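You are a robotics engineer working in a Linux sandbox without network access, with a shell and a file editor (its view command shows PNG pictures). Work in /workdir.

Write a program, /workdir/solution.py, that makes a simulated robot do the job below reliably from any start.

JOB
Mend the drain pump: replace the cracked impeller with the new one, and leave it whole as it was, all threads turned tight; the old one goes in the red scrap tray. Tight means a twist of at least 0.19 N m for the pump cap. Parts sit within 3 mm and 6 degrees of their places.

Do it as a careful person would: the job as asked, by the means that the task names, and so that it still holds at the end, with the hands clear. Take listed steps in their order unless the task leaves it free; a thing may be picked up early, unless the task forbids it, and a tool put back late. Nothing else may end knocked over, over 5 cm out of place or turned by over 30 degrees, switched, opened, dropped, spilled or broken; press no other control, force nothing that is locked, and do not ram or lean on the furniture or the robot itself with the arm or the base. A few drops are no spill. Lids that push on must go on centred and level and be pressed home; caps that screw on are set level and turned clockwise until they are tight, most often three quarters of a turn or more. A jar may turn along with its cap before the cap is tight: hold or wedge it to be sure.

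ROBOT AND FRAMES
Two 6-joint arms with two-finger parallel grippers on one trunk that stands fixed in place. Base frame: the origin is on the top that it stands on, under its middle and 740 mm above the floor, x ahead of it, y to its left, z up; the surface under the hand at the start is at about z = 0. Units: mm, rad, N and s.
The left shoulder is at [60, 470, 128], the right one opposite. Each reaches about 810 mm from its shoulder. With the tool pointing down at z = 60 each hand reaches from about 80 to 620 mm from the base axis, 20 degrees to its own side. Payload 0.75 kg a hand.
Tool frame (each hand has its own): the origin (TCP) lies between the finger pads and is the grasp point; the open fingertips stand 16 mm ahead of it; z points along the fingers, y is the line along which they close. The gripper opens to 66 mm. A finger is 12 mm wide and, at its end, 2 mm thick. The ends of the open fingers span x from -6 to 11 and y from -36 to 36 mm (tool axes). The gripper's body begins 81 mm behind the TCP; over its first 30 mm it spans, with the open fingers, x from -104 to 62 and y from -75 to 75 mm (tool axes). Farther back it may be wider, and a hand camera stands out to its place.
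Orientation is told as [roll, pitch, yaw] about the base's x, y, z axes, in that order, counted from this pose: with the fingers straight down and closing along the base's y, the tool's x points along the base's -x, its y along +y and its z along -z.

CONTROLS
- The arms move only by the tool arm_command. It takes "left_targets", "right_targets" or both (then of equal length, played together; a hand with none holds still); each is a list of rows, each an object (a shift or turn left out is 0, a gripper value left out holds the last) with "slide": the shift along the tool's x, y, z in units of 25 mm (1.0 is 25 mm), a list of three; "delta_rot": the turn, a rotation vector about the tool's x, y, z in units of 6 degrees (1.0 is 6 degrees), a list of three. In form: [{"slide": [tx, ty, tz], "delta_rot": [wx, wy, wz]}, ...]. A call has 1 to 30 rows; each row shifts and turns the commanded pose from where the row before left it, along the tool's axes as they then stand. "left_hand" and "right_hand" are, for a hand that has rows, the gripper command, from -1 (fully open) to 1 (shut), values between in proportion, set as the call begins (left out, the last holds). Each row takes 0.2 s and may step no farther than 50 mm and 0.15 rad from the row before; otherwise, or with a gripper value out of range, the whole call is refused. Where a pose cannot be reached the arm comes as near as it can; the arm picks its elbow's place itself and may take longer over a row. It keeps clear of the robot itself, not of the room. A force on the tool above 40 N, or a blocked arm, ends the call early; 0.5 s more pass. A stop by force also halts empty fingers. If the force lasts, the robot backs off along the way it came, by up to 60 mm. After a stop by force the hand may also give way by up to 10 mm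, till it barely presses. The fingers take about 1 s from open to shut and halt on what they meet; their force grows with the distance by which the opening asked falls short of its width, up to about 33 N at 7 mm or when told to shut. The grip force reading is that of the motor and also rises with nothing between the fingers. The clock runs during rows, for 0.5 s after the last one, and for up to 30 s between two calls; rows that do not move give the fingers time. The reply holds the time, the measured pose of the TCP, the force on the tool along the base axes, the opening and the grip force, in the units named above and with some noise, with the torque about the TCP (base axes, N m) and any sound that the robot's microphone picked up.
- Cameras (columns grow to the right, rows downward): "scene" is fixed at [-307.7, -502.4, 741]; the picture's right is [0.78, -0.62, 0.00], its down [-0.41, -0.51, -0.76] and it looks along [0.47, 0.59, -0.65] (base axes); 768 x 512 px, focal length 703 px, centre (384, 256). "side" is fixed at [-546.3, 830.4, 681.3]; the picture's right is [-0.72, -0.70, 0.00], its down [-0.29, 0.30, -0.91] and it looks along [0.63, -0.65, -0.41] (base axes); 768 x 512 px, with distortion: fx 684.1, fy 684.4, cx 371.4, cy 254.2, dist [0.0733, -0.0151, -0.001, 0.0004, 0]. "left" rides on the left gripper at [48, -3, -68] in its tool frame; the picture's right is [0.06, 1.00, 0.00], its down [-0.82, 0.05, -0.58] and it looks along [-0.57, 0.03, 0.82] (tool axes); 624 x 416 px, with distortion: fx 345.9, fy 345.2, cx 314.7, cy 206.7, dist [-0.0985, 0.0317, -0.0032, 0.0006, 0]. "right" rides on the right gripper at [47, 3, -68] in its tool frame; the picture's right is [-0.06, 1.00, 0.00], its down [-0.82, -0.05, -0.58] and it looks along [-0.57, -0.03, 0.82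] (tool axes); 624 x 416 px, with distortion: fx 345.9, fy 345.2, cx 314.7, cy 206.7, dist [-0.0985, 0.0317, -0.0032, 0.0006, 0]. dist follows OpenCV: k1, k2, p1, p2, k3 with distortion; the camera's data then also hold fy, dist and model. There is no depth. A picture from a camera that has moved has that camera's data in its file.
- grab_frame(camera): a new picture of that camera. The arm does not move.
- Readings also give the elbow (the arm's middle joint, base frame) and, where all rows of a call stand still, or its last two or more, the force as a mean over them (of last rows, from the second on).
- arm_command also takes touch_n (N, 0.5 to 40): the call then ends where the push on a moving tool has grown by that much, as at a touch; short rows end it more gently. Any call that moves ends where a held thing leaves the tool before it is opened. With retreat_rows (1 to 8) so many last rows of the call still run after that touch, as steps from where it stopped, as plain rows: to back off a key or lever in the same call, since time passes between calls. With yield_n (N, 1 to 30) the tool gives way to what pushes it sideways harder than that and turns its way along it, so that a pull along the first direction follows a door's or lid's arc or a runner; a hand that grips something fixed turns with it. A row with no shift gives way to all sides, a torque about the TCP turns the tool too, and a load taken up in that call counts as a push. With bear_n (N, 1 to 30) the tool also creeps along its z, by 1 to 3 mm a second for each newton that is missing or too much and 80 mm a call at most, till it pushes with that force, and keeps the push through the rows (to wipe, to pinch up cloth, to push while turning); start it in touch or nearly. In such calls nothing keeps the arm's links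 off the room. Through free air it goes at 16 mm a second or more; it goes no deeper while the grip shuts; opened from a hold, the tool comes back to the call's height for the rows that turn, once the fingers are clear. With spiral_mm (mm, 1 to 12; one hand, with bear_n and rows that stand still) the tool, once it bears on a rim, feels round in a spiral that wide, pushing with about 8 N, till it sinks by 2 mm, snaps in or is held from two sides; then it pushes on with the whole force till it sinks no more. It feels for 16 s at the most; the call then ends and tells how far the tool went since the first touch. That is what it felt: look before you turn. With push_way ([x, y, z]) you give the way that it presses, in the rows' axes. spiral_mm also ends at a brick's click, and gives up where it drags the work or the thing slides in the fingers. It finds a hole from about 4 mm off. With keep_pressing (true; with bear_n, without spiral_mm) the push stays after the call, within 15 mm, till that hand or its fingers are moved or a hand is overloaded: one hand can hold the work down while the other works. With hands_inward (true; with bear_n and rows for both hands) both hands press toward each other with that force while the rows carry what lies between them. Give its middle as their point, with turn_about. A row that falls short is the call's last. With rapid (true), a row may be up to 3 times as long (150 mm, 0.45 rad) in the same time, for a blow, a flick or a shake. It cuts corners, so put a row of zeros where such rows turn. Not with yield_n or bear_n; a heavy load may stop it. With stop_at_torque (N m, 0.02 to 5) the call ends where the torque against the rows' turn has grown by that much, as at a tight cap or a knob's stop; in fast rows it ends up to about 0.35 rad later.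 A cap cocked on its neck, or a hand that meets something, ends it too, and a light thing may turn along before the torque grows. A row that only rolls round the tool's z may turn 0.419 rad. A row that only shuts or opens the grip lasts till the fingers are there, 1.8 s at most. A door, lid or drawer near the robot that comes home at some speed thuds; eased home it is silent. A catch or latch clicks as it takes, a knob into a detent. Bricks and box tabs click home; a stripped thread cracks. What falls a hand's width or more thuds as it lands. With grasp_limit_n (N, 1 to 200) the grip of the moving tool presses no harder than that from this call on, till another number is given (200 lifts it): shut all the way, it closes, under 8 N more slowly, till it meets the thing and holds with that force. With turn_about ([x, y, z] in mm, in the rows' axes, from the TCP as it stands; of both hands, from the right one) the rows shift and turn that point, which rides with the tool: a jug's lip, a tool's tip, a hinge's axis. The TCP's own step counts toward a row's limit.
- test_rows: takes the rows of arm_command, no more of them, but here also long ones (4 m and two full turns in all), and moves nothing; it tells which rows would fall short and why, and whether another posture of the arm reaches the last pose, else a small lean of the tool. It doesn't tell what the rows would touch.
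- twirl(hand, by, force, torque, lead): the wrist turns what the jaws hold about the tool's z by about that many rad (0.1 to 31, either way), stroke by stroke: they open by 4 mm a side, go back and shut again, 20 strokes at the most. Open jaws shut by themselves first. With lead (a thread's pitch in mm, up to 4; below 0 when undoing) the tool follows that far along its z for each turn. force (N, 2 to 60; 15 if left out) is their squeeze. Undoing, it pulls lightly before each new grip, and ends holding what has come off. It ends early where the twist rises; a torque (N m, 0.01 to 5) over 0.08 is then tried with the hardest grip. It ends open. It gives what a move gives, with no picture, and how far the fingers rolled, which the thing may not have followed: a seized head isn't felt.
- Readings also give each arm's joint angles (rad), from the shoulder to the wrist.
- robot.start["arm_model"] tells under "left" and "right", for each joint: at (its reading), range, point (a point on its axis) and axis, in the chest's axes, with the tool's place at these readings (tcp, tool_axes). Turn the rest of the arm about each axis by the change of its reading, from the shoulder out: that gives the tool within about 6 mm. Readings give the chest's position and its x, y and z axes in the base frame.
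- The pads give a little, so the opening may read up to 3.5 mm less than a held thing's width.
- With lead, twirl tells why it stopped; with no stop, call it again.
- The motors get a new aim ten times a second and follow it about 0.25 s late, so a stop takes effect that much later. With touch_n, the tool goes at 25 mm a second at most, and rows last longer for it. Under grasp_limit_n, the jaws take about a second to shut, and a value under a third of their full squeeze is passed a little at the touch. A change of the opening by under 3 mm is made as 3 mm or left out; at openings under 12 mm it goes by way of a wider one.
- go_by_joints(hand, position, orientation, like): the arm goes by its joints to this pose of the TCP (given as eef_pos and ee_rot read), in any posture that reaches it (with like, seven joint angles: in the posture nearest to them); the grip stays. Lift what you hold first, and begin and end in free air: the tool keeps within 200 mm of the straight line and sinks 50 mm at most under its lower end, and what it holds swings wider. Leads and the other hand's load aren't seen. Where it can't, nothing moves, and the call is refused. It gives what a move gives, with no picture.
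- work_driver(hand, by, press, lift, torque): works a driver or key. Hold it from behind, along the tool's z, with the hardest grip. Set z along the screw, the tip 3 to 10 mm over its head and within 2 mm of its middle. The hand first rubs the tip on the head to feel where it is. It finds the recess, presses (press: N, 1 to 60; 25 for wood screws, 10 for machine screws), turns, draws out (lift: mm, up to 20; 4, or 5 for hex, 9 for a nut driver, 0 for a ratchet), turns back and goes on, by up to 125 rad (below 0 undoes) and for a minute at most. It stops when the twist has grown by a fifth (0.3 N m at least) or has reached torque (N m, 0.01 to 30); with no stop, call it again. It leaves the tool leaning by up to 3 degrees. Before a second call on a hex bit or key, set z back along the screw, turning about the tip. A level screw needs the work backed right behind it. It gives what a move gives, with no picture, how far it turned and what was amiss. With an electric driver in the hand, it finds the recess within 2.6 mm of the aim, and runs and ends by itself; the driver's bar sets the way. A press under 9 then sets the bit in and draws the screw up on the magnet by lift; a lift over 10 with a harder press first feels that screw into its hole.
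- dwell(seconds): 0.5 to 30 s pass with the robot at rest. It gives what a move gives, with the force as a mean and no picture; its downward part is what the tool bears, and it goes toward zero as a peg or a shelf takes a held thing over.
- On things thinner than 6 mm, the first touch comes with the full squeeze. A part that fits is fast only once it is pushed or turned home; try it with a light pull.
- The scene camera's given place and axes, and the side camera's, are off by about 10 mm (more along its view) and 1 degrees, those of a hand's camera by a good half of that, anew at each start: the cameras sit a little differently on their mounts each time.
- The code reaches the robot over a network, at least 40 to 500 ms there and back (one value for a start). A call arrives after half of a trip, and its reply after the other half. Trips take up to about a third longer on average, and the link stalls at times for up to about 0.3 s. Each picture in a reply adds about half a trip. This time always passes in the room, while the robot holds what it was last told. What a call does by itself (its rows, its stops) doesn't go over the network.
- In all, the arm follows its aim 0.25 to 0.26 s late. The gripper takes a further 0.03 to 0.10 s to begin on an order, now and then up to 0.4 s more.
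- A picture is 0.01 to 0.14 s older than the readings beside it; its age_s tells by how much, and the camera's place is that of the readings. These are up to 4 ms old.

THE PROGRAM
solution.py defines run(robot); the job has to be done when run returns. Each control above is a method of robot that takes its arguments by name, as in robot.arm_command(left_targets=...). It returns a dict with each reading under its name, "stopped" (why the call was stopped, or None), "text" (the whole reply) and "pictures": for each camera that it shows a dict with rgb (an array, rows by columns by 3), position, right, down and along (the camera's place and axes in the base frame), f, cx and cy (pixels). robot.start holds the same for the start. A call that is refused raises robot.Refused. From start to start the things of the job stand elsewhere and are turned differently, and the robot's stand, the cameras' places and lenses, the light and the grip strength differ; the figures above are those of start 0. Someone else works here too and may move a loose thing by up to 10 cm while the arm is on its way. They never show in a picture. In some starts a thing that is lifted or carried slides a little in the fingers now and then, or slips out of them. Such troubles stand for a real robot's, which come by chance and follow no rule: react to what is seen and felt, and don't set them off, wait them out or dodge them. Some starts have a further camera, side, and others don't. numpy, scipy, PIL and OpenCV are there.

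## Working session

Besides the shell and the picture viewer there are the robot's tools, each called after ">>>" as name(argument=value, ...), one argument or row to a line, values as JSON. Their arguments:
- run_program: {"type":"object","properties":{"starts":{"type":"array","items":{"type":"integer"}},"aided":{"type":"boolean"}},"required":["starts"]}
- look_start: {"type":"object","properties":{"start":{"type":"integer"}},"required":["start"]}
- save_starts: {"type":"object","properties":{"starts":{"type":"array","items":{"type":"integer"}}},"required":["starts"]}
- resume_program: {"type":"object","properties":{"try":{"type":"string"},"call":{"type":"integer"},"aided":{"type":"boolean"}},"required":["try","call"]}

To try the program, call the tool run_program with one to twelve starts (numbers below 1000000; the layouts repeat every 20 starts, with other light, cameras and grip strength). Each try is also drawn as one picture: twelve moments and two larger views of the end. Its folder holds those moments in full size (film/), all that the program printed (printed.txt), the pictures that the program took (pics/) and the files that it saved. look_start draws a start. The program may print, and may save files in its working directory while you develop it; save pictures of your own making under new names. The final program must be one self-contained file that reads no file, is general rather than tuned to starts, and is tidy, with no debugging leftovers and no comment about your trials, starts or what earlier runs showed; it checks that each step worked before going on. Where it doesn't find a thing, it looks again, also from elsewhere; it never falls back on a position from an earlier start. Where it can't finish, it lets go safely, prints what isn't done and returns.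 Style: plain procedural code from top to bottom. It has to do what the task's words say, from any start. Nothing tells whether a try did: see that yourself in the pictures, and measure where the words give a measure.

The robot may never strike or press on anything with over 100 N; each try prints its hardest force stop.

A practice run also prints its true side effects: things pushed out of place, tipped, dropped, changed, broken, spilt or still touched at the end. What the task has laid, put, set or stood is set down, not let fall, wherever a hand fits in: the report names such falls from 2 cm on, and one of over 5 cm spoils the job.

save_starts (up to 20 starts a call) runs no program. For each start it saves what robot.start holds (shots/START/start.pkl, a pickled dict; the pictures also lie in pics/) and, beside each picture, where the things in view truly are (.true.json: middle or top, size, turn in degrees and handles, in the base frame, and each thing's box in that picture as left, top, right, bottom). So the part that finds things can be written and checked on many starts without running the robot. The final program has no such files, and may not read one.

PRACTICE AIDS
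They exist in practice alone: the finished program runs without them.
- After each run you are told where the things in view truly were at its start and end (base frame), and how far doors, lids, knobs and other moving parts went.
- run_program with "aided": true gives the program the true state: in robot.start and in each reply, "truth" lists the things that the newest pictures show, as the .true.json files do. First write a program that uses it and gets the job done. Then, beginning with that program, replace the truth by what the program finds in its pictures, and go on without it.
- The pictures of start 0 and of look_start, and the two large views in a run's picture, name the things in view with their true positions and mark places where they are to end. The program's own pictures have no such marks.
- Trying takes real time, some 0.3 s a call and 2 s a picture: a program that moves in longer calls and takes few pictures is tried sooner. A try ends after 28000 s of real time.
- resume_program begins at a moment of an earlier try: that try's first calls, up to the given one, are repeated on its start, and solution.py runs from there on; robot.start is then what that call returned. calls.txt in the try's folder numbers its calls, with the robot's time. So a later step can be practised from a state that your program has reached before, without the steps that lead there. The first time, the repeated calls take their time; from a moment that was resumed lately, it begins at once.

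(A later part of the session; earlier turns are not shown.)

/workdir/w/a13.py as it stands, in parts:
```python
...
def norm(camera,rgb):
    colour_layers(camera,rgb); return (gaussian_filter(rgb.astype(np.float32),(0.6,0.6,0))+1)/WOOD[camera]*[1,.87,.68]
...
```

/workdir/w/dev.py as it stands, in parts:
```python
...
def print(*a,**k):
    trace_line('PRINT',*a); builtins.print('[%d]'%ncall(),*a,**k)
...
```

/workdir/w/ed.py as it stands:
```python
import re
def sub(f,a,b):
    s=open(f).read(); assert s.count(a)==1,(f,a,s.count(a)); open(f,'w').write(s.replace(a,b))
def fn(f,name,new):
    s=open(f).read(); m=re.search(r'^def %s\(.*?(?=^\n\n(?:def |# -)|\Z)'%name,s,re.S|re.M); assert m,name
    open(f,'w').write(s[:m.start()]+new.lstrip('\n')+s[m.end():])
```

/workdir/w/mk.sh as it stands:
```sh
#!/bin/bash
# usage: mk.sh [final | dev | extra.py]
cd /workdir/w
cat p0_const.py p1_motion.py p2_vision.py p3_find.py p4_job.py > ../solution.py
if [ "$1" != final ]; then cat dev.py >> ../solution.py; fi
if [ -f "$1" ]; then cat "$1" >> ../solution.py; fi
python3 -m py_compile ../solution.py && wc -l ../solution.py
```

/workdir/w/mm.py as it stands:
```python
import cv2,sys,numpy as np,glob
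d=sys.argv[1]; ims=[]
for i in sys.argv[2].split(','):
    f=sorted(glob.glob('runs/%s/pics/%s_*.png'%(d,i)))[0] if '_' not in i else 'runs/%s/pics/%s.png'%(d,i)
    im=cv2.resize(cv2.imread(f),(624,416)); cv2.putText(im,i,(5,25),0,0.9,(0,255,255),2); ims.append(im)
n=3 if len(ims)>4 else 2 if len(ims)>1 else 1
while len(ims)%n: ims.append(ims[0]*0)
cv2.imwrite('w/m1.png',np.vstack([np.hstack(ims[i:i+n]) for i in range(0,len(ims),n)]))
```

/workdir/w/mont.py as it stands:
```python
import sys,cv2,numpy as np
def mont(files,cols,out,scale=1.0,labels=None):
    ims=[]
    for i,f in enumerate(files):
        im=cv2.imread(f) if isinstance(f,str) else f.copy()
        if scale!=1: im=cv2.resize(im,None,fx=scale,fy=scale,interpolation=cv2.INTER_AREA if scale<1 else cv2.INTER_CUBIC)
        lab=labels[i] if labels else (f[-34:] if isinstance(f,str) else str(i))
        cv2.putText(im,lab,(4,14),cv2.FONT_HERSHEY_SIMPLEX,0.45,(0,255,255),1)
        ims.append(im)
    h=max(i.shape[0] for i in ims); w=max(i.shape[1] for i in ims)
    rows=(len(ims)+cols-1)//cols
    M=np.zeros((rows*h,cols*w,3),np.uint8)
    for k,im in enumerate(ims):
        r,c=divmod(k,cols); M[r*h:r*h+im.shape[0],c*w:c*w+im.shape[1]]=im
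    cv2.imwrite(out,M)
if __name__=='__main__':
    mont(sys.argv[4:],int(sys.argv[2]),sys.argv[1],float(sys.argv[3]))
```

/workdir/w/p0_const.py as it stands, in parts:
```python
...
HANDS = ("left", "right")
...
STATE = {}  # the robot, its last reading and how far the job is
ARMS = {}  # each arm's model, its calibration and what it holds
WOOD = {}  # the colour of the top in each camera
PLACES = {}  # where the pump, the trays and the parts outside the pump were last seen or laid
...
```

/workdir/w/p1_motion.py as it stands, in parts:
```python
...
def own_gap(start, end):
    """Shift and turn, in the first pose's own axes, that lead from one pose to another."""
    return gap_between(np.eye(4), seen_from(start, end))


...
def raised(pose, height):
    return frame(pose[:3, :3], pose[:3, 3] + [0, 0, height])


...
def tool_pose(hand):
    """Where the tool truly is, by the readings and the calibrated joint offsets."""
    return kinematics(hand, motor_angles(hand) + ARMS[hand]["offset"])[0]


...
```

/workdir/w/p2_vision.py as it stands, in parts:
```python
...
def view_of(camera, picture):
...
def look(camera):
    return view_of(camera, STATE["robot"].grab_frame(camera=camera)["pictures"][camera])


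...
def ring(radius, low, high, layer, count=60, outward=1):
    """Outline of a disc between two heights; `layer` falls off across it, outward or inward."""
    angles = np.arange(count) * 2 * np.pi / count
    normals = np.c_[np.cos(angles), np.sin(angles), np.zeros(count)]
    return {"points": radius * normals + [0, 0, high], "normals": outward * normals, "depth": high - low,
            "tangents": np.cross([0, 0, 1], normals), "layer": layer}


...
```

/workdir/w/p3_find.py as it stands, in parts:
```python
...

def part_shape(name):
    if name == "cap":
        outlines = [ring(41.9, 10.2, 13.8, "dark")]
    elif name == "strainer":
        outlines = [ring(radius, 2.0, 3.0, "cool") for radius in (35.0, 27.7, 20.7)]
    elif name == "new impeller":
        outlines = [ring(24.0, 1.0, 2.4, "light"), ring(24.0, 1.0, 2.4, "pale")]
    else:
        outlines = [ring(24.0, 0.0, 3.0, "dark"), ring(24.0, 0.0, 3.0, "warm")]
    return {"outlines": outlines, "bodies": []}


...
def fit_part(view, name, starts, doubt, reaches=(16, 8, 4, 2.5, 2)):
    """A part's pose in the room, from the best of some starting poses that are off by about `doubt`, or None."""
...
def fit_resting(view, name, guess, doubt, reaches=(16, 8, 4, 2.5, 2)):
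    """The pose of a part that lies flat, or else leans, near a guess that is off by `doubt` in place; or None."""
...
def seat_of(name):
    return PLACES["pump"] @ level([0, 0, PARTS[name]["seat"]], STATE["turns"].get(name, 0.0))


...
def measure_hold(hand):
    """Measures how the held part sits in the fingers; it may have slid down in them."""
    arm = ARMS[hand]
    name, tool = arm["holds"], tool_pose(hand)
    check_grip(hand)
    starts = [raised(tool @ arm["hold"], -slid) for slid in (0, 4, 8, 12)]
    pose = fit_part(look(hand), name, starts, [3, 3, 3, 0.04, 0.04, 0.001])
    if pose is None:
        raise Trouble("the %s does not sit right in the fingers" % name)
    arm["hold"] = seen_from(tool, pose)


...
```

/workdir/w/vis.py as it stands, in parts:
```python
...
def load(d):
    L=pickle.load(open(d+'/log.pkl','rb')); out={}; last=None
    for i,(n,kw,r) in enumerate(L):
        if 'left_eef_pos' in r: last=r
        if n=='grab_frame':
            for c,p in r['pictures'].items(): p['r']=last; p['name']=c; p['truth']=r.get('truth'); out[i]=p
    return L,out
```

```bash
cd /workdir; for s in 52 58; do cat runs/038_start$s/printed.txt; ls runs/038_start$s/pics | grep png | sed 's/.png//' | tr '\n' ' ' | cut -c1-1400; echo; done
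```

```text
put strainer in: the fingers missed the strainer
The pump is mended.
000_left 000_right 000_scene 000_side 004_scene 005_scene 006_scene 008_left 012_left 016_left 021_left 026_left 030_left 033_left 037_left 040_left 045_left 048_left 067_left 070_left 088_left 090_left 109_left 111_left 128_left 131_left 148_left 150_left 166_left 170_left 172_left 187_left 196_left 199_left 202_left 217_left 227_left 231_left 234_left 248_left 258_right 261_right 264_right 269_right 273_right 276_right 279_right 281_right 284_right 286_right 294_right 302_right 305_right 307_right 313_left 316_left 318_left 328_left 331_left 356_left 360_left 364_left 367_left 369_left 383_left 386_left 389_left 396_left 400_left 421_left 424_left 429_left 432_left 434_left 442_left 445_left 461_left 463_left 478_left 480_left 500_left 502_left 518_left 521_left 536_left 538_left 555_left 557_left 577_left 579_left 594_left 596_left 

put strainer in: the fingers missed the strainer
The pump is mended.
000_left 000_right 000_scene 000_side 004_scene 005_scene 006_scene 008_left 012_left 014_left 018_left 023_left 028_left 032_left 035_left 038_left 042_left 047_left 049_left 065_left 067_left 083_left 085_left 100_left 102_left 116_left 119_left 133_left 135_left 148_left 151_left 153_left 164_left 174_left 177_left 180_left 188_left 199_right 202_right 206_right 210_right 214_right 218_right 220_right 222_right 226_right 229_right 236_right 245_right 248_right 250_right 255_left 258_left 260_left 269_left 273_left 290_left 293_left 298_left 301_left 303_left 317_left 320_left 322_left 324_left 326_left 334_left 337_left 357_left 360_left 364_left 367_left 369_left 378_left 382_left 398_left 400_left 414_left 416_left 431_left 433_left 445_left 447_left 461_left 463_left 476_left 478_left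 491_left 493_left 505_left 507_left 
```

```bash
cd /workdir; python3 w/mm.py 038_start52 367,369,383,386,389,396; cp w/m1.png w/m2.png; python3 w/mm.py 038_start58 301,303,317,320,322,324,326,334,337
```

```text
(no output)
```

View /workdir/w/m2.png

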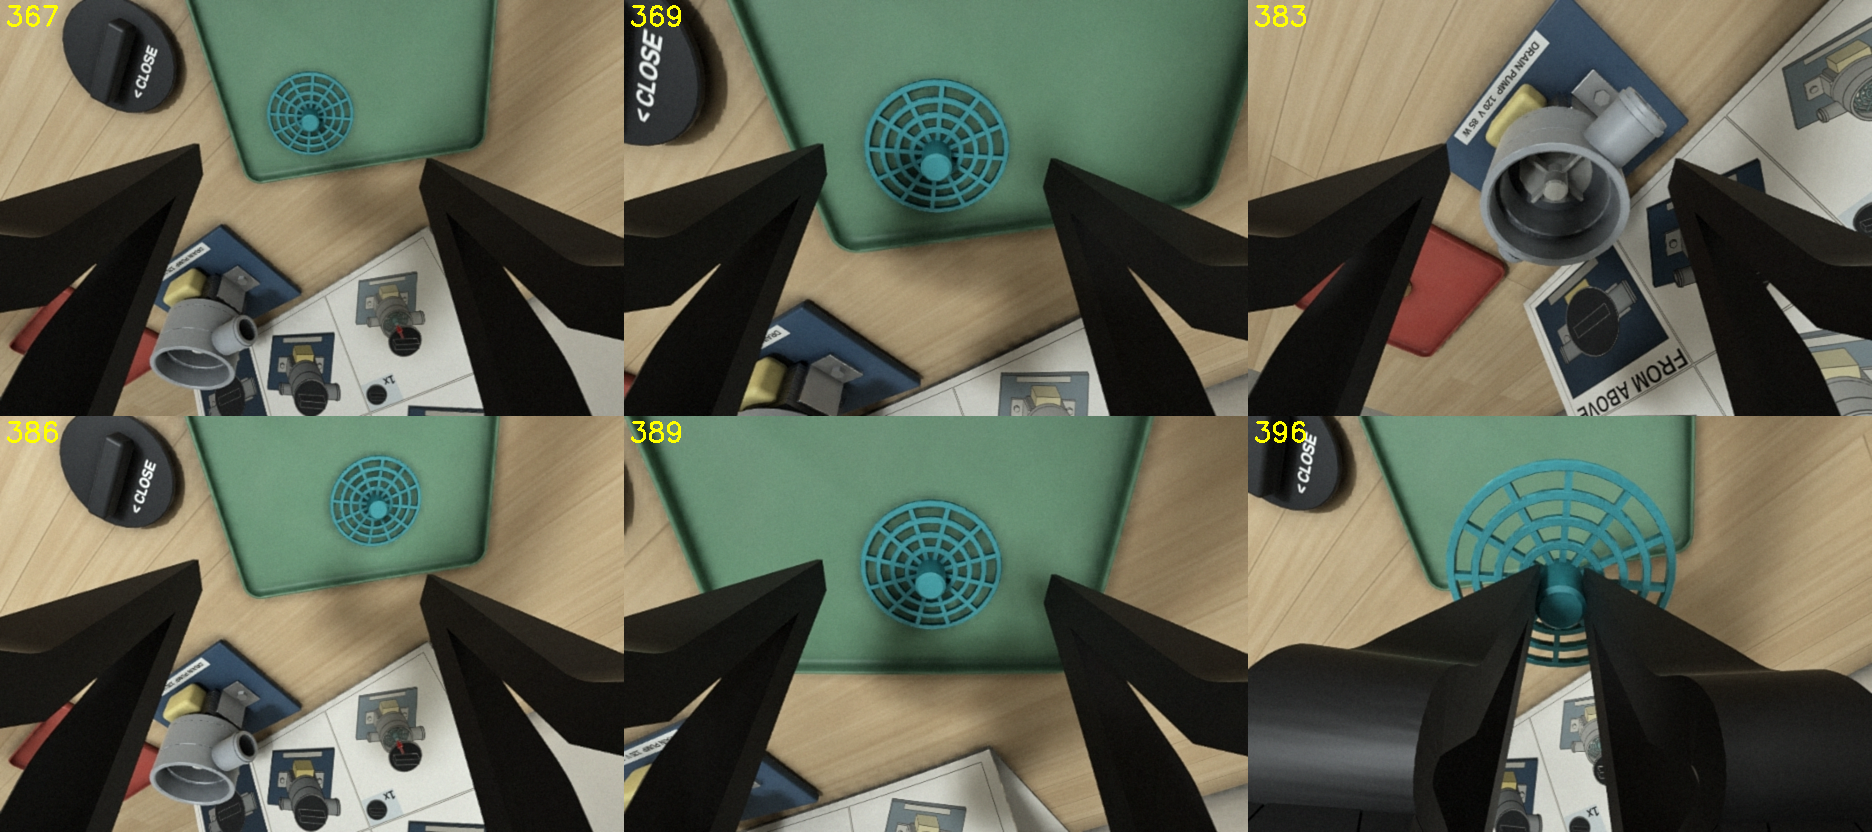

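View /workdir/w/m1.png

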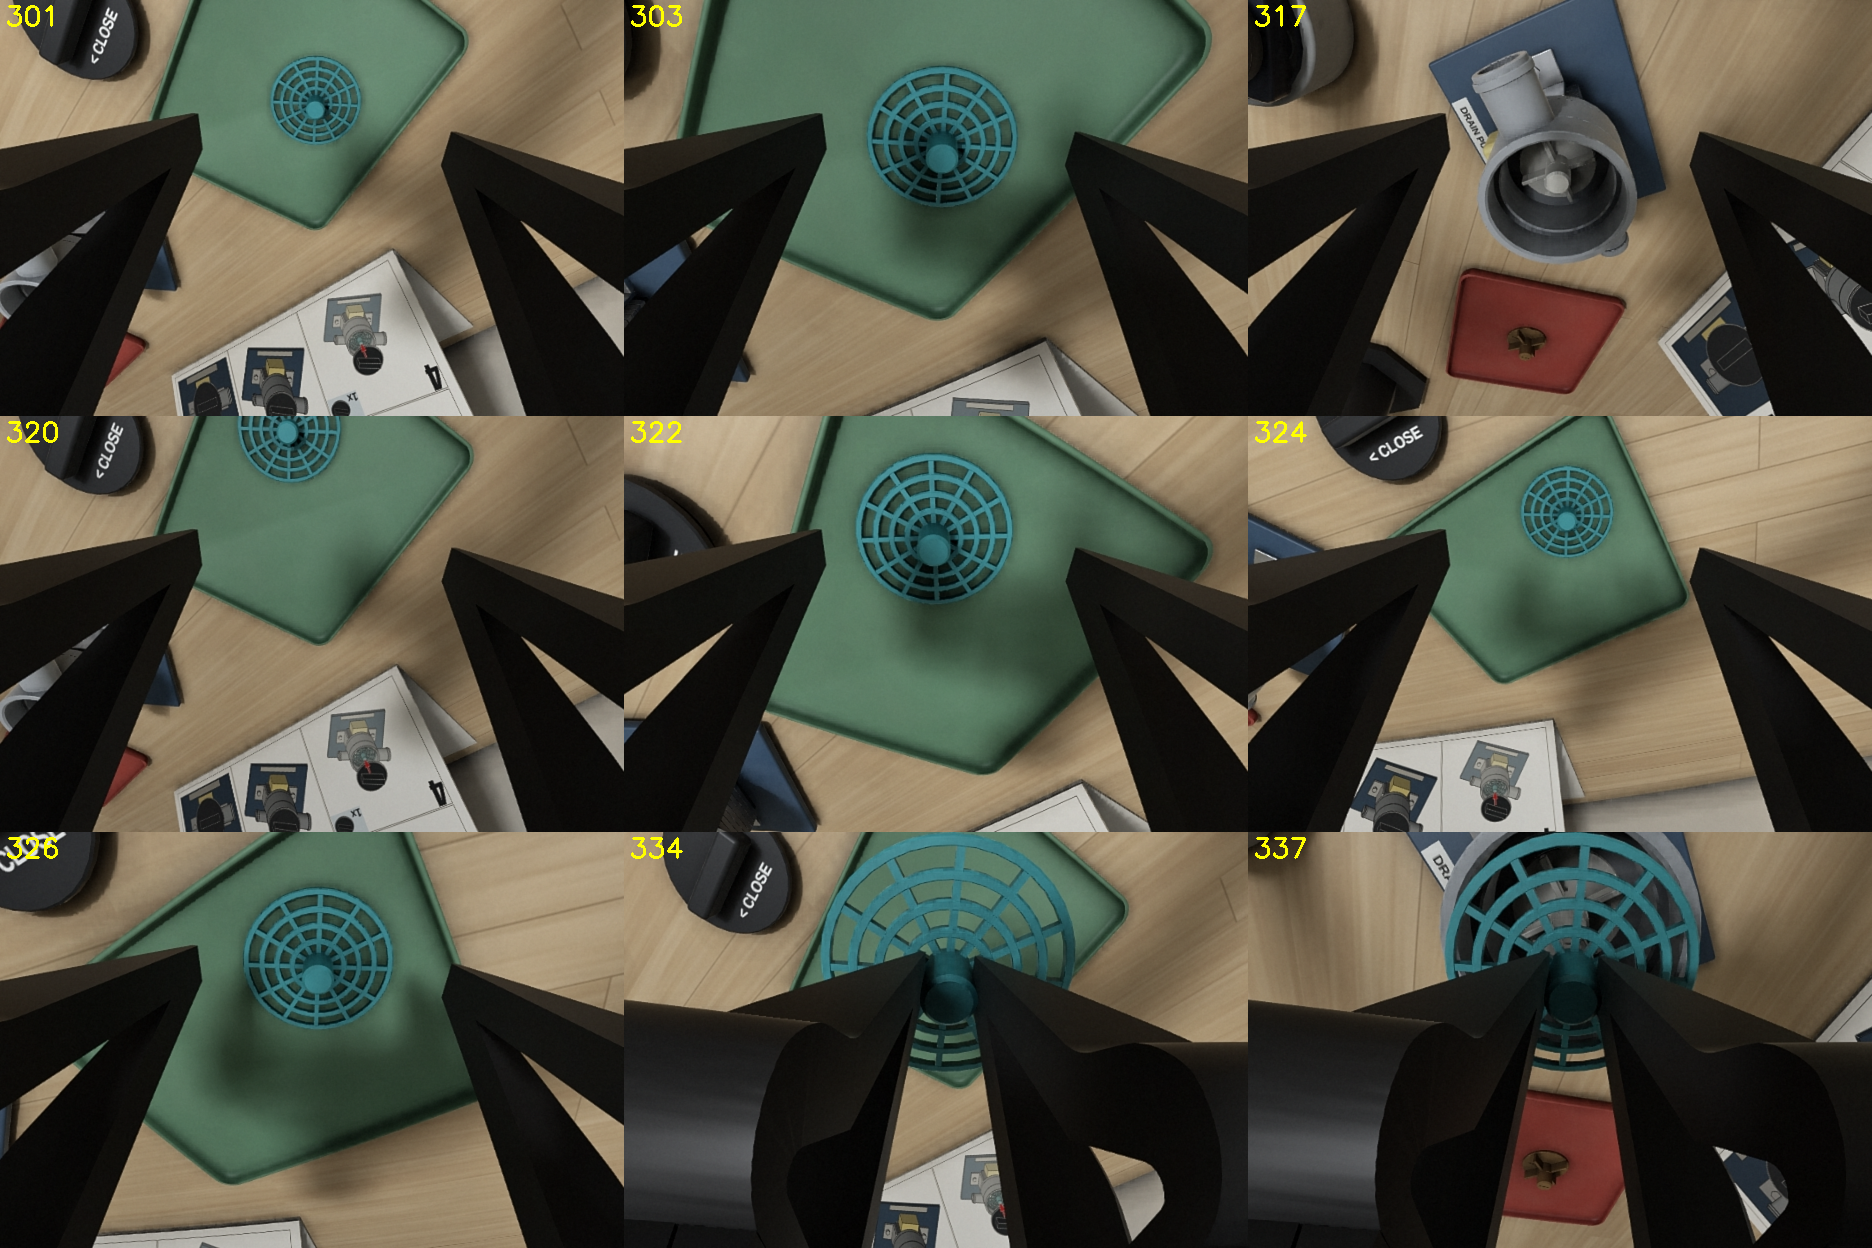

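```bash
cd /workdir/w; mkdir -p old/v7; cp p[0-4]_*.py old/v7/; python3 - <<'E'
from ed import *
sub('p3_find.py','''def part_shape(name):
    if name == "cap":
        outlines = [ring(41.9, 10.2, 13.8, "dark")]
    elif name == "strainer":''','''def part_shape(name):
    if name == "cap":
        rib = [(x, 8.0, 15.0, 38.0) for x in (-28, -14, 0, 14, 28)]
        return {"outlines": [ring(41.9, 10.2, 13.8, "dark", count=120)], "bodies": rib}
    if name == "strainer":''')
sub('p3_find.py','''for slid in (0, 4, 8, 12)]
    pose = fit_part(look(hand), name, starts, [3, 3, 3, 0.04, 0.04, 0.001])''','''for slid in (0, -4, 4, 8, 12)]
    pose = fit_part(look(hand), name, starts, [5, 3, 5, 0.04, 0.04, 0.001])''')
E
diff old/v7/p3_find.py p3_find.py; cat dev.py; ls ../runs/039_start57
```

```text
18,19c18,20
<         outlines = [ring(41.9, 10.2, 13.8, "dark")]
<     elif name == "strainer":
---
>         rib = [(x, 8.0, 15.0, 38.0) for x in (-28, -14, 0, 14, 28)]
>         return {"outlines": [ring(41.9, 10.2, 13.8, "dark", count=120)], "bodies": rib}
>     if name == "strainer":
327,328c328,329
<     starts = [raised(tool @ arm["hold"], -slid) for slid in (0, 4, 8, 12)]
<     pose = fit_part(look(hand), name, starts, [3, 3, 3, 0.04, 0.04, 0.001])
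---
>     starts = [raised(tool @ arm["hold"], -slid) for slid in (0, -4, 4, 8, 12)]
>     pose = fit_part(look(hand), name, starts, [5, 3, 5, 0.04, 0.04, 0.001])

# ---- development harness
import pickle, time, copy, functools, traceback, os
np.set_printoptions(precision=2, suppress=True, linewidth=220)
import builtins
TRACE=[]
def trace_line(*a): TRACE.append(' '.join(str(x) for x in a))
def print(*a,**k):
    trace_line('PRINT',*a); builtins.print('[%d]'%ncall(),*a,**k)
LOG=[]; DEG=np.array([1,1,1,57.3,57.3,57.3]); DEV={'base':0,'truth':{},'ck':{},'depth':0}
class Proxy:
    def __init__(s,robot):
        s._r=robot; s.start=robot.start; s.Refused=robot.Refused; LOG.clear(); LOG.append(('start',{},robot.start,None)); note(robot.start)
    def __getattr__(s,name):
        f=getattr(s._r,name)
        def g(**kw):
            r=f(**kw); note(r); keep=dict(r)
            if name=='grab_frame':
                keep['pictures']={c:{**p,'rgb':cv2.imencode('.png',p['rgb'])[1]} for c,p in r['pictures'].items()}
            LOG.append((name,kw,keep,snapshot() if name=='grab_frame' else None))
            if name!='grab_frame' and extra(r): trace_line('      [%d] !! %s'%(ncall(),str([e[:90] for e in extra(r)])))
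            return r
        return g
def snapshot():
    return copy.deepcopy({'ARMS':ARMS,'PLACES':PLACES,'WOOD':WOOD,'STATE':{k:v for k,v in STATE.items() if k not in ('robot','reading','troubles')}})
def ncall(): return DEV['base']+len(LOG)-1
def note(r):
    for o in r.get('truth') or []: DEV['truth'][o['name']]=o
def extra(r):
    return [l for l in r['text'].split('\n') if l and not l.startswith(('stops so far','t:','left_','right_','chest','left joints allow','right joints allow'))] or ''
def say(*a): trace_line('  '*DEV['depth']+'[%d t=%.0f]'%(ncall(),STATE['reading']['t']),*a)
def ps(T):
    if T is None: return 'None'
    return '(%.1f %.1f %.1f | %.1f tilt %.1f)'%(*T[:3,3],np.degrees(yaw_of(T)),np.degrees(np.arccos(min(1,abs(T[2,2])))))
TN={'pump':'drain pump','cap':'pump cap','strainer':'coin strainer','green tray':'green spares tray','red tray':'red scrap tray'}
def ts(name):
    o=DEV['truth'].get(TN.get(name,name))
    return '' if o is None else 'true(%.0f %.0f %.0f | %.0f tilt %s)'%(o['centre'][0],o['centre'][1],o['foot_top_z'][0],o['yaw'],o.get('tilt'))
def hs(h):
    r=STATE['reading']
    return 'tool%s F=%s T=%s op=%s'%(ps(tool_pose(h)),r[h+'_wrist_force'],r[h+'_ft_torque'],r[h+'_opening'])
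def wrap(name,after=None,nest=False):
    f=globals().get(name)
    if f is None: return
    @functools.wraps(f)
    def g(*a,**k):
        lab=name+str([x if isinstance(x,str) else round(float(x),2) for x in a if isinstance(x,(str,int,float))])+(str(k) if k else '')
        if nest:
            say('>',lab); DEV['ck'][ncall()]=(lab,snapshot()); DEV['depth']+=1
        try: out=f(*a,**k)
        except Exception as e:
            if nest: DEV['depth']-=1
            say(lab,'RAISED',repr(e)); raise
        if nest: DEV['depth']-=1
        if after:
            m=after(out,*a,**k)
            if m is not None: say(lab,m)
        return out
    globals()[name]=g
def hold_text(h):
    H=np.linalg.inv(ARMS[h]['hold']); return 'tcp in part %s tilt %s'%(H[:3,3],np.degrees(ARMS[h]['hold'][:2,2]))
wrap('find_pump',lambda o,h:'%s %s off=%s'%(ps(PLACES['pump']),ts('pump'),np.degrees(ARMS[h]['offset'])))
wrap('weigh_sighting',lambda o,h,*a,**k:None if o else 'REJECTED')
wrap('fit_pump',lambda o,*a:None if o else 'NONE')
wrap('calibrate_mount',lambda o,h:'%s %s'%(o,ARMS[h]['mount'][:3,3]))
wrap('calibrate_arm',lambda o,h:'%s %s off=%s'%(ps(PLACES['pump']),ts('pump'),np.degrees(ARMS[h]['offset'])))
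wrap('find_tray',lambda o,n,h:ps(o)+ts(n))
wrap('find_outside',lambda o,h,n:ps(o)+ts(n))
wrap('find_in_pump',lambda o,h,n:ps(o)+ts(n))
wrap('find_cap',lambda o,h:'unscrewed %.1f'%np.degrees(STATE['unscrewed']))
wrap('find_room',lambda o,*a:o)
wrap('colour_share',lambda o,*a:'%.2f'%o if 0.08<o<0.6 else None)
wrap('fit_part',lambda o,*a:None if o is not None else 'NONE')
wrap('fit_leaning',lambda o,v,n,g:'LEANING '+ps(o)+ts(n))
wrap('measure_hold',lambda o,h:hold_text(h)+' held'+ps(held_pose(h))+ts(ARMS[h]['holds']))
wrap('take_hold',lambda o,h,*a:hs(h)+' '+hold_text(h))
wrap('press',lambda o,h,*a,**k:hs(h)+(' held'+ps(held_pose(h)) if ARMS[h]['holds'] else ''))
wrap('lower',lambda o,h,g:'err %s'%(own_gap(tool_pose(h),g)*DEG) if DEV.get('v') else None)
wrap('move',lambda o,h,g,step=25,within=None:None if (within is None or np.linalg.norm(own_gap(tool_pose(h),g)[:2])<within) and not DEV.get('v') else 'err %s'%(own_gap(tool_pose(h),g)*DEG))
wrap('ease_down',lambda o,h,s:'left %.1f '%(held_pose(h)[2,3]-s[2,3])+hs(h)+' held'+ps(held_pose(h)))
wrap('twist',lambda o,h,*a,**k:'%s '%o+hs(h))
wrap('comes_free',lambda o,h:'%s '%o+hs(h))
wrap('is_scrapped',lambda o,h:'%s '%o+ts('cracked impeller'))
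wrap('is_seated',lambda o,h,n:'%s '%o+ts(n))
for n in ('look_around','get_ready','take_cap_off','take_strainer_out','scrap_old_impeller','put_impeller_in','put_strainer_in','screw_cap_on','tidy_up','set_down','pick_up','insert','drag_pump'): wrap(n,nest=True)
_run=run
def finish():
    open('trace.txt','w').write('\n'.join(TRACE)+'\n')
    pickle.dump(LOG,open('log.pkl','wb')); pickle.dump(DEV['ck'],open('ck.pkl','wb'))
def resume(robot,snap,base):
    DEV['base']=base; robot=Proxy(robot)
    ARMS.update(snap['ARMS']); PLACES.update(snap['PLACES']); WOOD.update(snap['WOOD']); STATE.update(snap['STATE'],robot=robot,reading=robot.start,troubles=(Trouble,robot.Refused))
def run(robot):
    try: _run(Proxy(robot))
    except Exception: traceback.print_exc(file=__import__('sys').stdout)
    finally: finish()

def resumed(try_,call,body):
    def run(robot):
        ck=pickle.load(open('/workdir/runs/%s/ck.pkl'%try_,'rb')); resume(robot,ck[call][1],call)
        try: body()
        except Exception: traceback.print_exc(file=__import__('sys').stdout)
        finally: mark('end'); finish()
    return run
def mark(lab): say('mark',lab); DEV['ck'][ncall()]=(lab,snapshot())
calls.txt
ck.pkl
film
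film.png
log.pkl
pics
printed.txt
solution.py
trace.txt
```

```bash
cd /workdir; cat > w/f4.py <<'E'
exec(open('w/off.py').read())
import glob,copy
new_shape=part_shape
def old_shape(name):
    return {"outlines":[ring(41.9,10.2,13.8,"dark")],"bodies":[]} if name=='cap' else new_shape(name)
res={}; capres=[]
for d in sorted(glob.glob('runs/03[3-9]_*')):
    if not os.path.exists(d+'/log.pkl'): continue
    L=pickle.load(open(d+'/log.pkl','rb')); last=None; k=0
    for i,(n,kw,r,snap) in enumerate(L):
        if 'left_eef_pos' in r: last=r
        if n!='grab_frame' or kw['camera'] not in HANDS: continue
        h=kw['camera']; ARMS.update(copy.deepcopy(snap['ARMS'])); PLACES.clear(); PLACES.update(snap['PLACES']); WOOD.update(snap['WOOD']); STATE.update(snap['STATE']); STATE['reading']=last
        name=ARMS[h]['holds']
        if name:
            p=dict(r['pictures'][h]); p['rgb']=cv2.imdecode(p['rgb'],1); v=view_of(h,p); tool=tool_pose(h)
            part_shape=old_shape; a=fit_part(v,name,[raised(tool@ARMS[h]['hold'],-s) for s in (0,4,8,12)],[3,3,3,.04,.04,.001])
            part_shape=new_shape; b=fit_part(v,name,[raised(tool@ARMS[h]['hold'],-s) for s in (0,-4,4,8,12)],[5,3,5,.04,.04,.001])
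            if a is None or b is None: print(d,i,name,a is None,b is None); continue
            g=own_gap(a,b)*D; res.setdefault(name,[]).append(g)
            if np.abs(g[:3]).max()>0.6: print(d,i,name,g)
        elif 'pump' in PLACES and STATE['cap']!='off':
            tool=tool_pose(h)
            if abs(tool[2,3]-185)<12 and np.linalg.norm(tool[:2,3]-PLACES['pump'][:2,3])<20 and 'cap' not in PLACES:
                k+=1
                if k%2: continue
                p=dict(r['pictures'][h]); p['rgb']=cv2.imdecode(p['rgb'],1); v=view_of(h,p); seat=seat_of('cap')
                part_shape=old_shape; a=fit_resting(v,'cap',raised(seat,3),[1,1,5],(12,6,3,2))
                part_shape=new_shape; b=fit_resting(v,'cap',raised(seat,3),[1,1,5],(12,6,3,2))
                if a is None or b is None: print(d,i,'cap on pump',a is None,b is None); continue
                g=own_gap(a,b)*D; res.setdefault('on pump',[]).append(g)
                if np.abs(g[:3]).max()>0.6: print(d,i,'on pump',g,a[2,3],b[2,3])
for n,g in res.items(): print(n,len(g),np.mean(g,0),np.std(g,0),np.abs(g).max(0))
E
timeout 560 python3 w/f4.py
```

```text
runs/036_start130 224 cracked impeller [-0.57  0.17  1.95  0.43 -0.16 -0.  ]
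on pump 77 [-0.    0.    0.02  0.    0.    0.05] [0.01 0.01 0.03 0.   0.   0.16] [0.04 0.03 0.09 0.   0.   0.57]
cap 35 [ 0.04 -0.    0.02 -0.01 -0.2  -0.  ] [0.06 0.02 0.1  0.12 0.27 0.  ] [0.27 0.08 0.37 0.43 1.3  0.  ]
strainer 33 [-0.    0.01  0.02  0.02  0.01 -0.  ] [0.01 0.03 0.1  0.09 0.05 0.  ] [0.05 0.14 0.46 0.44 0.14 0.  ]
cracked impeller 17 [-0.03  0.01  0.18  0.01  0.01  0.  ] [0.15 0.05 0.48 0.16 0.15 0.  ] [0.57 0.17 1.95 0.43 0.42 0.  ]
new impeller 22 [-0.    0.    0.03 -0.    0.02  0.  ] [0.02 0.01 0.11 0.04 0.09 0.  ] [0.09 0.02 0.39 0.08 0.38 0.  ]
```

```bash
cd /workdir/w; ./mk.sh final; mkdir -p old/v8; cp p[0-4]_*.py ../solution.py old/v8/; python3 -c "
import ast;s=open('/workdir/solution.py').read();ast.parse(s);print(len(s.split('\n')),max(len(l) for l in s.split('\n')))"; grep -n "truth\|open(\|pickle" ../solution.py
```

```text
1321 ../solution.py
1322 120
```

>>> run_program(
  starts=[60,61,62,63,64,65,66,67,68,69],
)

```text
start 60: the program ran to its end; ended at 742 s after 499 calls; force stops 0; side effects: none; picture: runs/040_start60/film.png
truly, at the start (base frame, mm): drain pump middle [255.0, 39.0, 54.0], turned -66.0 degrees; new impeller middle [204.0, 296.0, 17.0], turned -108.0 degrees; pump cap middle [255.0, 39.0, 115.0], turned -66.0 degrees; pump scrap top [257.0, -250.0, 4.0], turned -70.0 degrees; pump leaflet middle [509.0, 132.0, 133.0], turned -95.0 degrees; green spares tray middle [259.0, 325.0, 6.0], turned -108.0 degrees; red scrap tray middle [257.0, -250.0, 6.0], turned -70.0 degrees
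truly, at the end (base frame, mm): drain pump middle [255.0, 39.0, 54.0], turned -66.0 degrees; new impeller middle [255.0, 39.0, 73.0], turned -155.0 degrees; pump cap middle [255.0, 39.0, 115.0], turned -66.0 degrees; cracked impeller middle [255.0, -244.0, 17.0], turned -131.0 degrees; pump scrap top [257.0, -250.0, 4.0], turned -70.0 degrees; green spares tray middle [259.0, 325.0, 6.0], turned -108.0 degrees; red scrap tray middle [257.0, -250.0, 6.0], turned -70.0 degrees; pump leaflet middle [509.0, 132.0, 133.0], turned -95.0 degrees; blue tape gun middle [61.0, 744.0, 29.0], turned 10.0 degrees
The pump is mended.

start 61: the program ran to its end; ended at 887 s after 501 calls; force stops 0; side effects: none; picture: runs/040_start61/film.png
truly, at the start (base frame, mm): drain pump middle [309.0, 20.0, 54.0], turned -109.0 degrees; new impeller middle [209.0, 259.0, 17.0], turned -77.0 degrees; pump cap middle [309.0, 20.0, 115.0], turned -109.0 degrees; pump scrap top [269.0, -226.0, 4.0], turned -80.0 degrees; green spares tray middle [240.0, 312.0, 6.0], turned -77.0 degrees; red scrap tray middle [269.0, -226.0, 6.0], turned -80.0 degrees; pump leaflet middle [530.0, 65.0, 133.0], turned -85.0 degrees
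truly, at the end (base frame, mm): drain pump middle [309.0, 20.0, 54.0], turned -109.0 degrees; new impeller middle [309.0, 20.0, 73.0], turned -20.0 degrees; pump cap middle [309.0, 20.0, 115.0], turned -109.0 degrees; cracked impeller middle [271.0, -225.0, 17.0], turned 139.0 degrees; pump scrap top [269.0, -226.0, 4.0], turned -80.0 degrees; green spares tray middle [240.0, 312.0, 6.0], turned -77.0 degrees; red scrap tray middle [269.0, -226.0, 6.0], turned -80.0 degrees; blue tape gun middle [61.0, 744.0, 29.0], turned 10.0 degrees
put strainer in: the strainer has slid in the fingers
The pump is mended.

start 62: the program ran to its end; ended at 812 s after 499 calls; force stops 0; side effects: none; picture: runs/040_start62/film.png
truly, at the start (base frame, mm): drain pump middle [365.0, 91.0, 54.0], turned -53.0 degrees; new impeller middle [247.0, 313.0, 17.0], turned -82.0 degrees; pump cap middle [365.0, 91.0, 115.0], turned -53.0 degrees; pump scrap top [339.0, -165.0, 4.0], turned -94.0 degrees; green spares tray middle [283.0, 363.0, 6.0], turned -82.0 degrees; red scrap tray middle [339.0, -165.0, 6.0], turned -94.0 degrees; pump leaflet middle [587.0, 83.0, 133.0], turned -89.0 degrees
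truly, at the end (base frame, mm): drain pump middle [365.0, 91.0, 54.0], turned -53.0 degrees; new impeller middle [365.0, 91.0, 73.0], turned -143.0 degrees; pump cap middle [365.0, 91.0, 115.0], turned -54.0 degrees; cracked impeller middle [338.0, -165.0, 17.0], turned -133.0 degrees; pump scrap top [339.0, -165.0, 4.0], turned -94.0 degrees; green spares tray middle [283.0, 363.0, 6.0], turned -82.0 degrees; red scrap tray middle [339.0, -165.0, 6.0], turned -94.0 degrees
The pump is mended.

start 63: the program ran to its end; ended at 686 s after 468 calls; force stops 0; side effects: none; picture: runs/040_start63/film.png
truly, at the start (base frame, mm): drain pump middle [156.0, 1.0, 54.0], turned -70.0 degrees; new impeller middle [215.0, 205.0, 17.0], turned -80.0 degrees; pump cap middle [156.0, 1.0, 115.0], turned -70.0 degrees; pump scrap top [260.0, -231.0, 4.0], turned -93.0 degrees; pump leaflet middle [506.0, 64.0, 133.0], turned -81.0 degrees; green spares tray middle [249.0, 257.0, 6.0], turned -80.0 degrees; red scrap tray middle [260.0, -231.0, 6.0], turned -93.0 degrees
truly, at the end (base frame, mm): drain pump middle [156.0, 1.0, 54.0], turned -70.0 degrees; new impeller middle [156.0, 1.0, 73.0], turned -70.0 degrees; pump cap middle [156.0, 1.0, 115.0], turned -84.0 degrees; cracked impeller middle [258.0, -228.0, 17.0], turned -138.0 degrees; pump scrap top [260.0, -231.0, 4.0], turned -93.0 degrees; green spares tray middle [249.0, 257.0, 6.0], turned -80.0 degrees; red scrap tray middle [260.0, -231.0, 6.0], turned -93.0 degrees
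The pump is mended.

start 64: the program ran to its end; ended at 868 s after 468 calls; force stops 0; side effects: none; picture: runs/040_start64/film.png
truly, at the start (base frame, mm): drain pump middle [288.0, 7.0, 54.0], turned -90.0 degrees; new impeller middle [311.0, 255.0, 17.0], turned -90.0 degrees; pump cap middle [288.0, 7.0, 115.0], turned -90.0 degrees; pump scrap top [403.0, -242.0, 4.0], turned -86.0 degrees; red scrap tray middle [403.0, -242.0, 6.0], turned -86.0 degrees; green spares tray middle [353.0, 300.0, 6.0], turned -90.0 degrees; pump leaflet middle [589.0, 125.0, 133.0], turned -90.0 degrees
truly, at the end (base frame, mm): drain pump middle [288.0, 7.0, 54.0], turned -90.0 degrees; new impeller middle [288.0, 7.0, 73.0], turned -179.0 degrees; pump cap middle [288.0, 7.0, 115.0], turned -104.0 degrees; cracked impeller middle [401.0, -244.0, 17.0], turned -147.0 degrees; pump scrap top [403.0, -242.0, 4.0], turned -86.0 degrees; green spares tray middle [353.0, 300.0, 6.0], turned -90.0 degrees; red scrap tray middle [403.0, -242.0, 6.0], turned -86.0 degrees
The pump is mended.

start 65: the program ran to its end; ended at 822 s after 502 calls; force stops 0; side effects: none; picture: runs/040_start65/film.png
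truly, at the start (base frame, mm): drain pump middle [367.0, 80.0, 54.0], turned -87.0 degrees; new impeller middle [238.0, 362.0, 17.0], turned -126.0 degrees; pump cap middle [367.0, 80.0, 115.0], turned -87.0 degrees; pump scrap top [334.0, -191.0, 4.0], turned -83.0 degrees; red scrap tray middle [334.0, -191.0, 6.0], turned -83.0 degrees; green spares tray middle [299.0, 373.0, 6.0], turned -126.0 degrees; pump leaflet middle [591.0, 150.0, 133.0], turned -93.0 degrees
truly, at the end (base frame, mm): drain pump middle [367.0, 80.0, 54.0], turned -87.0 degrees; new impeller middle [367.0, 80.0, 73.0], turned -176.0 degrees; pump cap middle [367.0, 80.0, 115.0], turned -88.0 degrees; cracked impeller middle [333.0, -194.0, 17.0], turned -134.0 degrees; pump scrap top [334.0, -191.0, 4.0], turned -83.0 degrees; green spares tray middle [299.0, 373.0, 6.0], turned -126.0 degrees; red scrap tray middle [334.0, -191.0, 6.0], turned -83.0 degrees; blue tape gun middle [111.0, 794.0, 29.0], turned 10.0 degrees
The pump is mended.

start 66: the program ran to its end; ended at 725 s after 475 calls; force stops 0; side effects: none; picture: runs/040_start66/film.png
truly, at the start (base frame, mm): drain pump middle [196.0, 98.0, 54.0], turned -111.0 degrees; new impeller middle [236.0, 327.0, 17.0], turned -116.0 degrees; pump cap middle [196.0, 98.0, 115.0], turned -111.0 degrees; pump scrap top [335.0, -175.0, 4.0], turned -104.0 degrees; green spares tray middle [293.0, 349.0, 6.0], turned -116.0 degrees; red scrap tray middle [335.0, -175.0, 6.0], turned -104.0 degrees; pump leaflet middle [597.0, 106.0, 133.0], turned -90.0 degrees
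truly, at the end (base frame, mm): drain pump middle [196.0, 98.0, 54.0], turned -111.0 degrees; new impeller middle [196.0, 98.0, 73.0], turned 159.0 degrees; pump cap middle [196.0, 98.0, 115.0], turned -111.0 degrees; cracked impeller middle [337.0, -177.0, 17.0], turned -132.0 degrees; pump scrap top [335.0, -175.0, 4.0], turned -104.0 degrees; green spares tray middle [293.0, 349.0, 6.0], turned -116.0 degrees; red scrap tray middle [335.0, -175.0, 6.0], turned -104.0 degrees
The pump is mended.

start 67: the program ran to its end; ended at 924 s after 505 calls; force stops 0; side effects: none; picture: runs/040_start67/film.png
truly, at the start (base frame, mm): drain pump middle [316.0, 45.0, 54.0], turned -64.0 degrees; new impeller middle [209.0, 229.0, 17.0], turned -82.0 degrees; pump cap middle [316.0, 45.0, 115.0], turned -64.0 degrees; pump scrap top [311.0, -183.0, 4.0], turned -86.0 degrees; pump leaflet middle [530.0, -63.0, 133.0], turned -88.0 degrees; red scrap tray middle [311.0, -183.0, 6.0], turned -86.0 degrees; green spares tray middle [244.0, 279.0, 6.0], turned -82.0 degrees
truly, at the end (base frame, mm): drain pump middle [316.0, 45.0, 54.0], turned -64.0 degrees; new impeller middle [315.0, 44.0, 73.0], turned -67.0 degrees; pump cap middle [316.0, 45.0, 115.0], turned -64.0 degrees; cracked impeller middle [310.0, -183.0, 17.0], turned -130.0 degrees; pump scrap top [311.0, -183.0, 4.0], turned -86.0 degrees; green spares tray middle [244.0, 279.0, 6.0], turned -82.0 degrees; red scrap tray middle [311.0, -183.0, 6.0], turned -86.0 degrees; blue tape gun middle [61.0, 744.0, 29.0], turned 10.0 degrees; pump leaflet middle [530.0, -63.0, 133.0], turned -88.0 degrees
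The pump is mended.

start 68: the program ran to its end; ended at 768 s after 503 calls; force stops 0; side effects: none; picture: runs/040_start68/film.png
truly, at the start (base frame, mm): drain pump middle [284.0, -7.0, 54.0], turned -116.0 degrees; new impeller middle [243.0, 195.0, 17.0], turned -88.0 degrees; pump cap middle [284.0, -7.0, 115.0], turned -116.0 degrees; pump scrap top [369.0, -286.0, 4.0], turned -102.0 degrees; red scrap tray middle [369.0, -286.0, 6.0], turned -102.0 degrees; green spares tray middle [283.0, 242.0, 6.0], turned -88.0 degrees; pump leaflet middle [551.0, 89.0, 133.0], turned -95.0 degrees
truly, at the end (base frame, mm): drain pump middle [284.0, -7.0, 54.0], turned -116.0 degrees; new impeller middle [284.0, -7.0, 73.0], turned -23.0 degrees; pump cap middle [284.0, -7.0, 115.0], turned -129.0 degrees; cracked impeller middle [371.0, -284.0, 17.0], turned -149.0 degrees; pump scrap top [369.0, -286.0, 4.0], turned -102.0 degrees; red scrap tray middle [369.0, -286.0, 6.0], turned -102.0 degrees; green spares tray middle [283.0, 242.0, 6.0], turned -88.0 degrees
The pump is mended.

start 69: the program ran to its end; ended at 715 s after 490 calls; force stops 0; side effects: none; picture: runs/040_start69/film.png
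truly, at the start (base frame, mm): drain pump middle [215.0, -2.0, 54.0], turned -67.0 degrees; new impeller middle [158.0, 187.0, 17.0], turned -95.0 degrees; pump cap middle [215.0, -2.0, 115.0], turned -67.0 degrees; pump scrap top [232.0, -235.0, 4.0], turned -85.0 degrees; pump leaflet middle [465.0, -125.0, 133.0], turned -95.0 degrees; red scrap tray middle [232.0, -235.0, 6.0], turned -85.0 degrees; green spares tray middle [204.0, 229.0, 6.0], turned -95.0 degrees
truly, at the end (base frame, mm): drain pump middle [215.0, -2.0, 54.0], turned -67.0 degrees; new impeller middle [215.0, -3.0, 73.0], turned -65.0 degrees; pump cap middle [215.0, -2.0, 115.0], turned -67.0 degrees; cracked impeller middle [234.0, -236.0, 17.0], turned -129.0 degrees; pump scrap top [232.0, -235.0, 4.0], turned -85.0 degrees; green spares tray middle [204.0, 229.0, 6.0], turned -95.0 degrees; red scrap tray middle [232.0, -235.0, 6.0], turned -85.0 degrees; pump leaflet middle [465.0, -125.0, 133.0], turned -95.0 degrees; blue tape gun middle [11.0, 694.0, 29.0], turned 10.0 degrees
The pump is mended.
```

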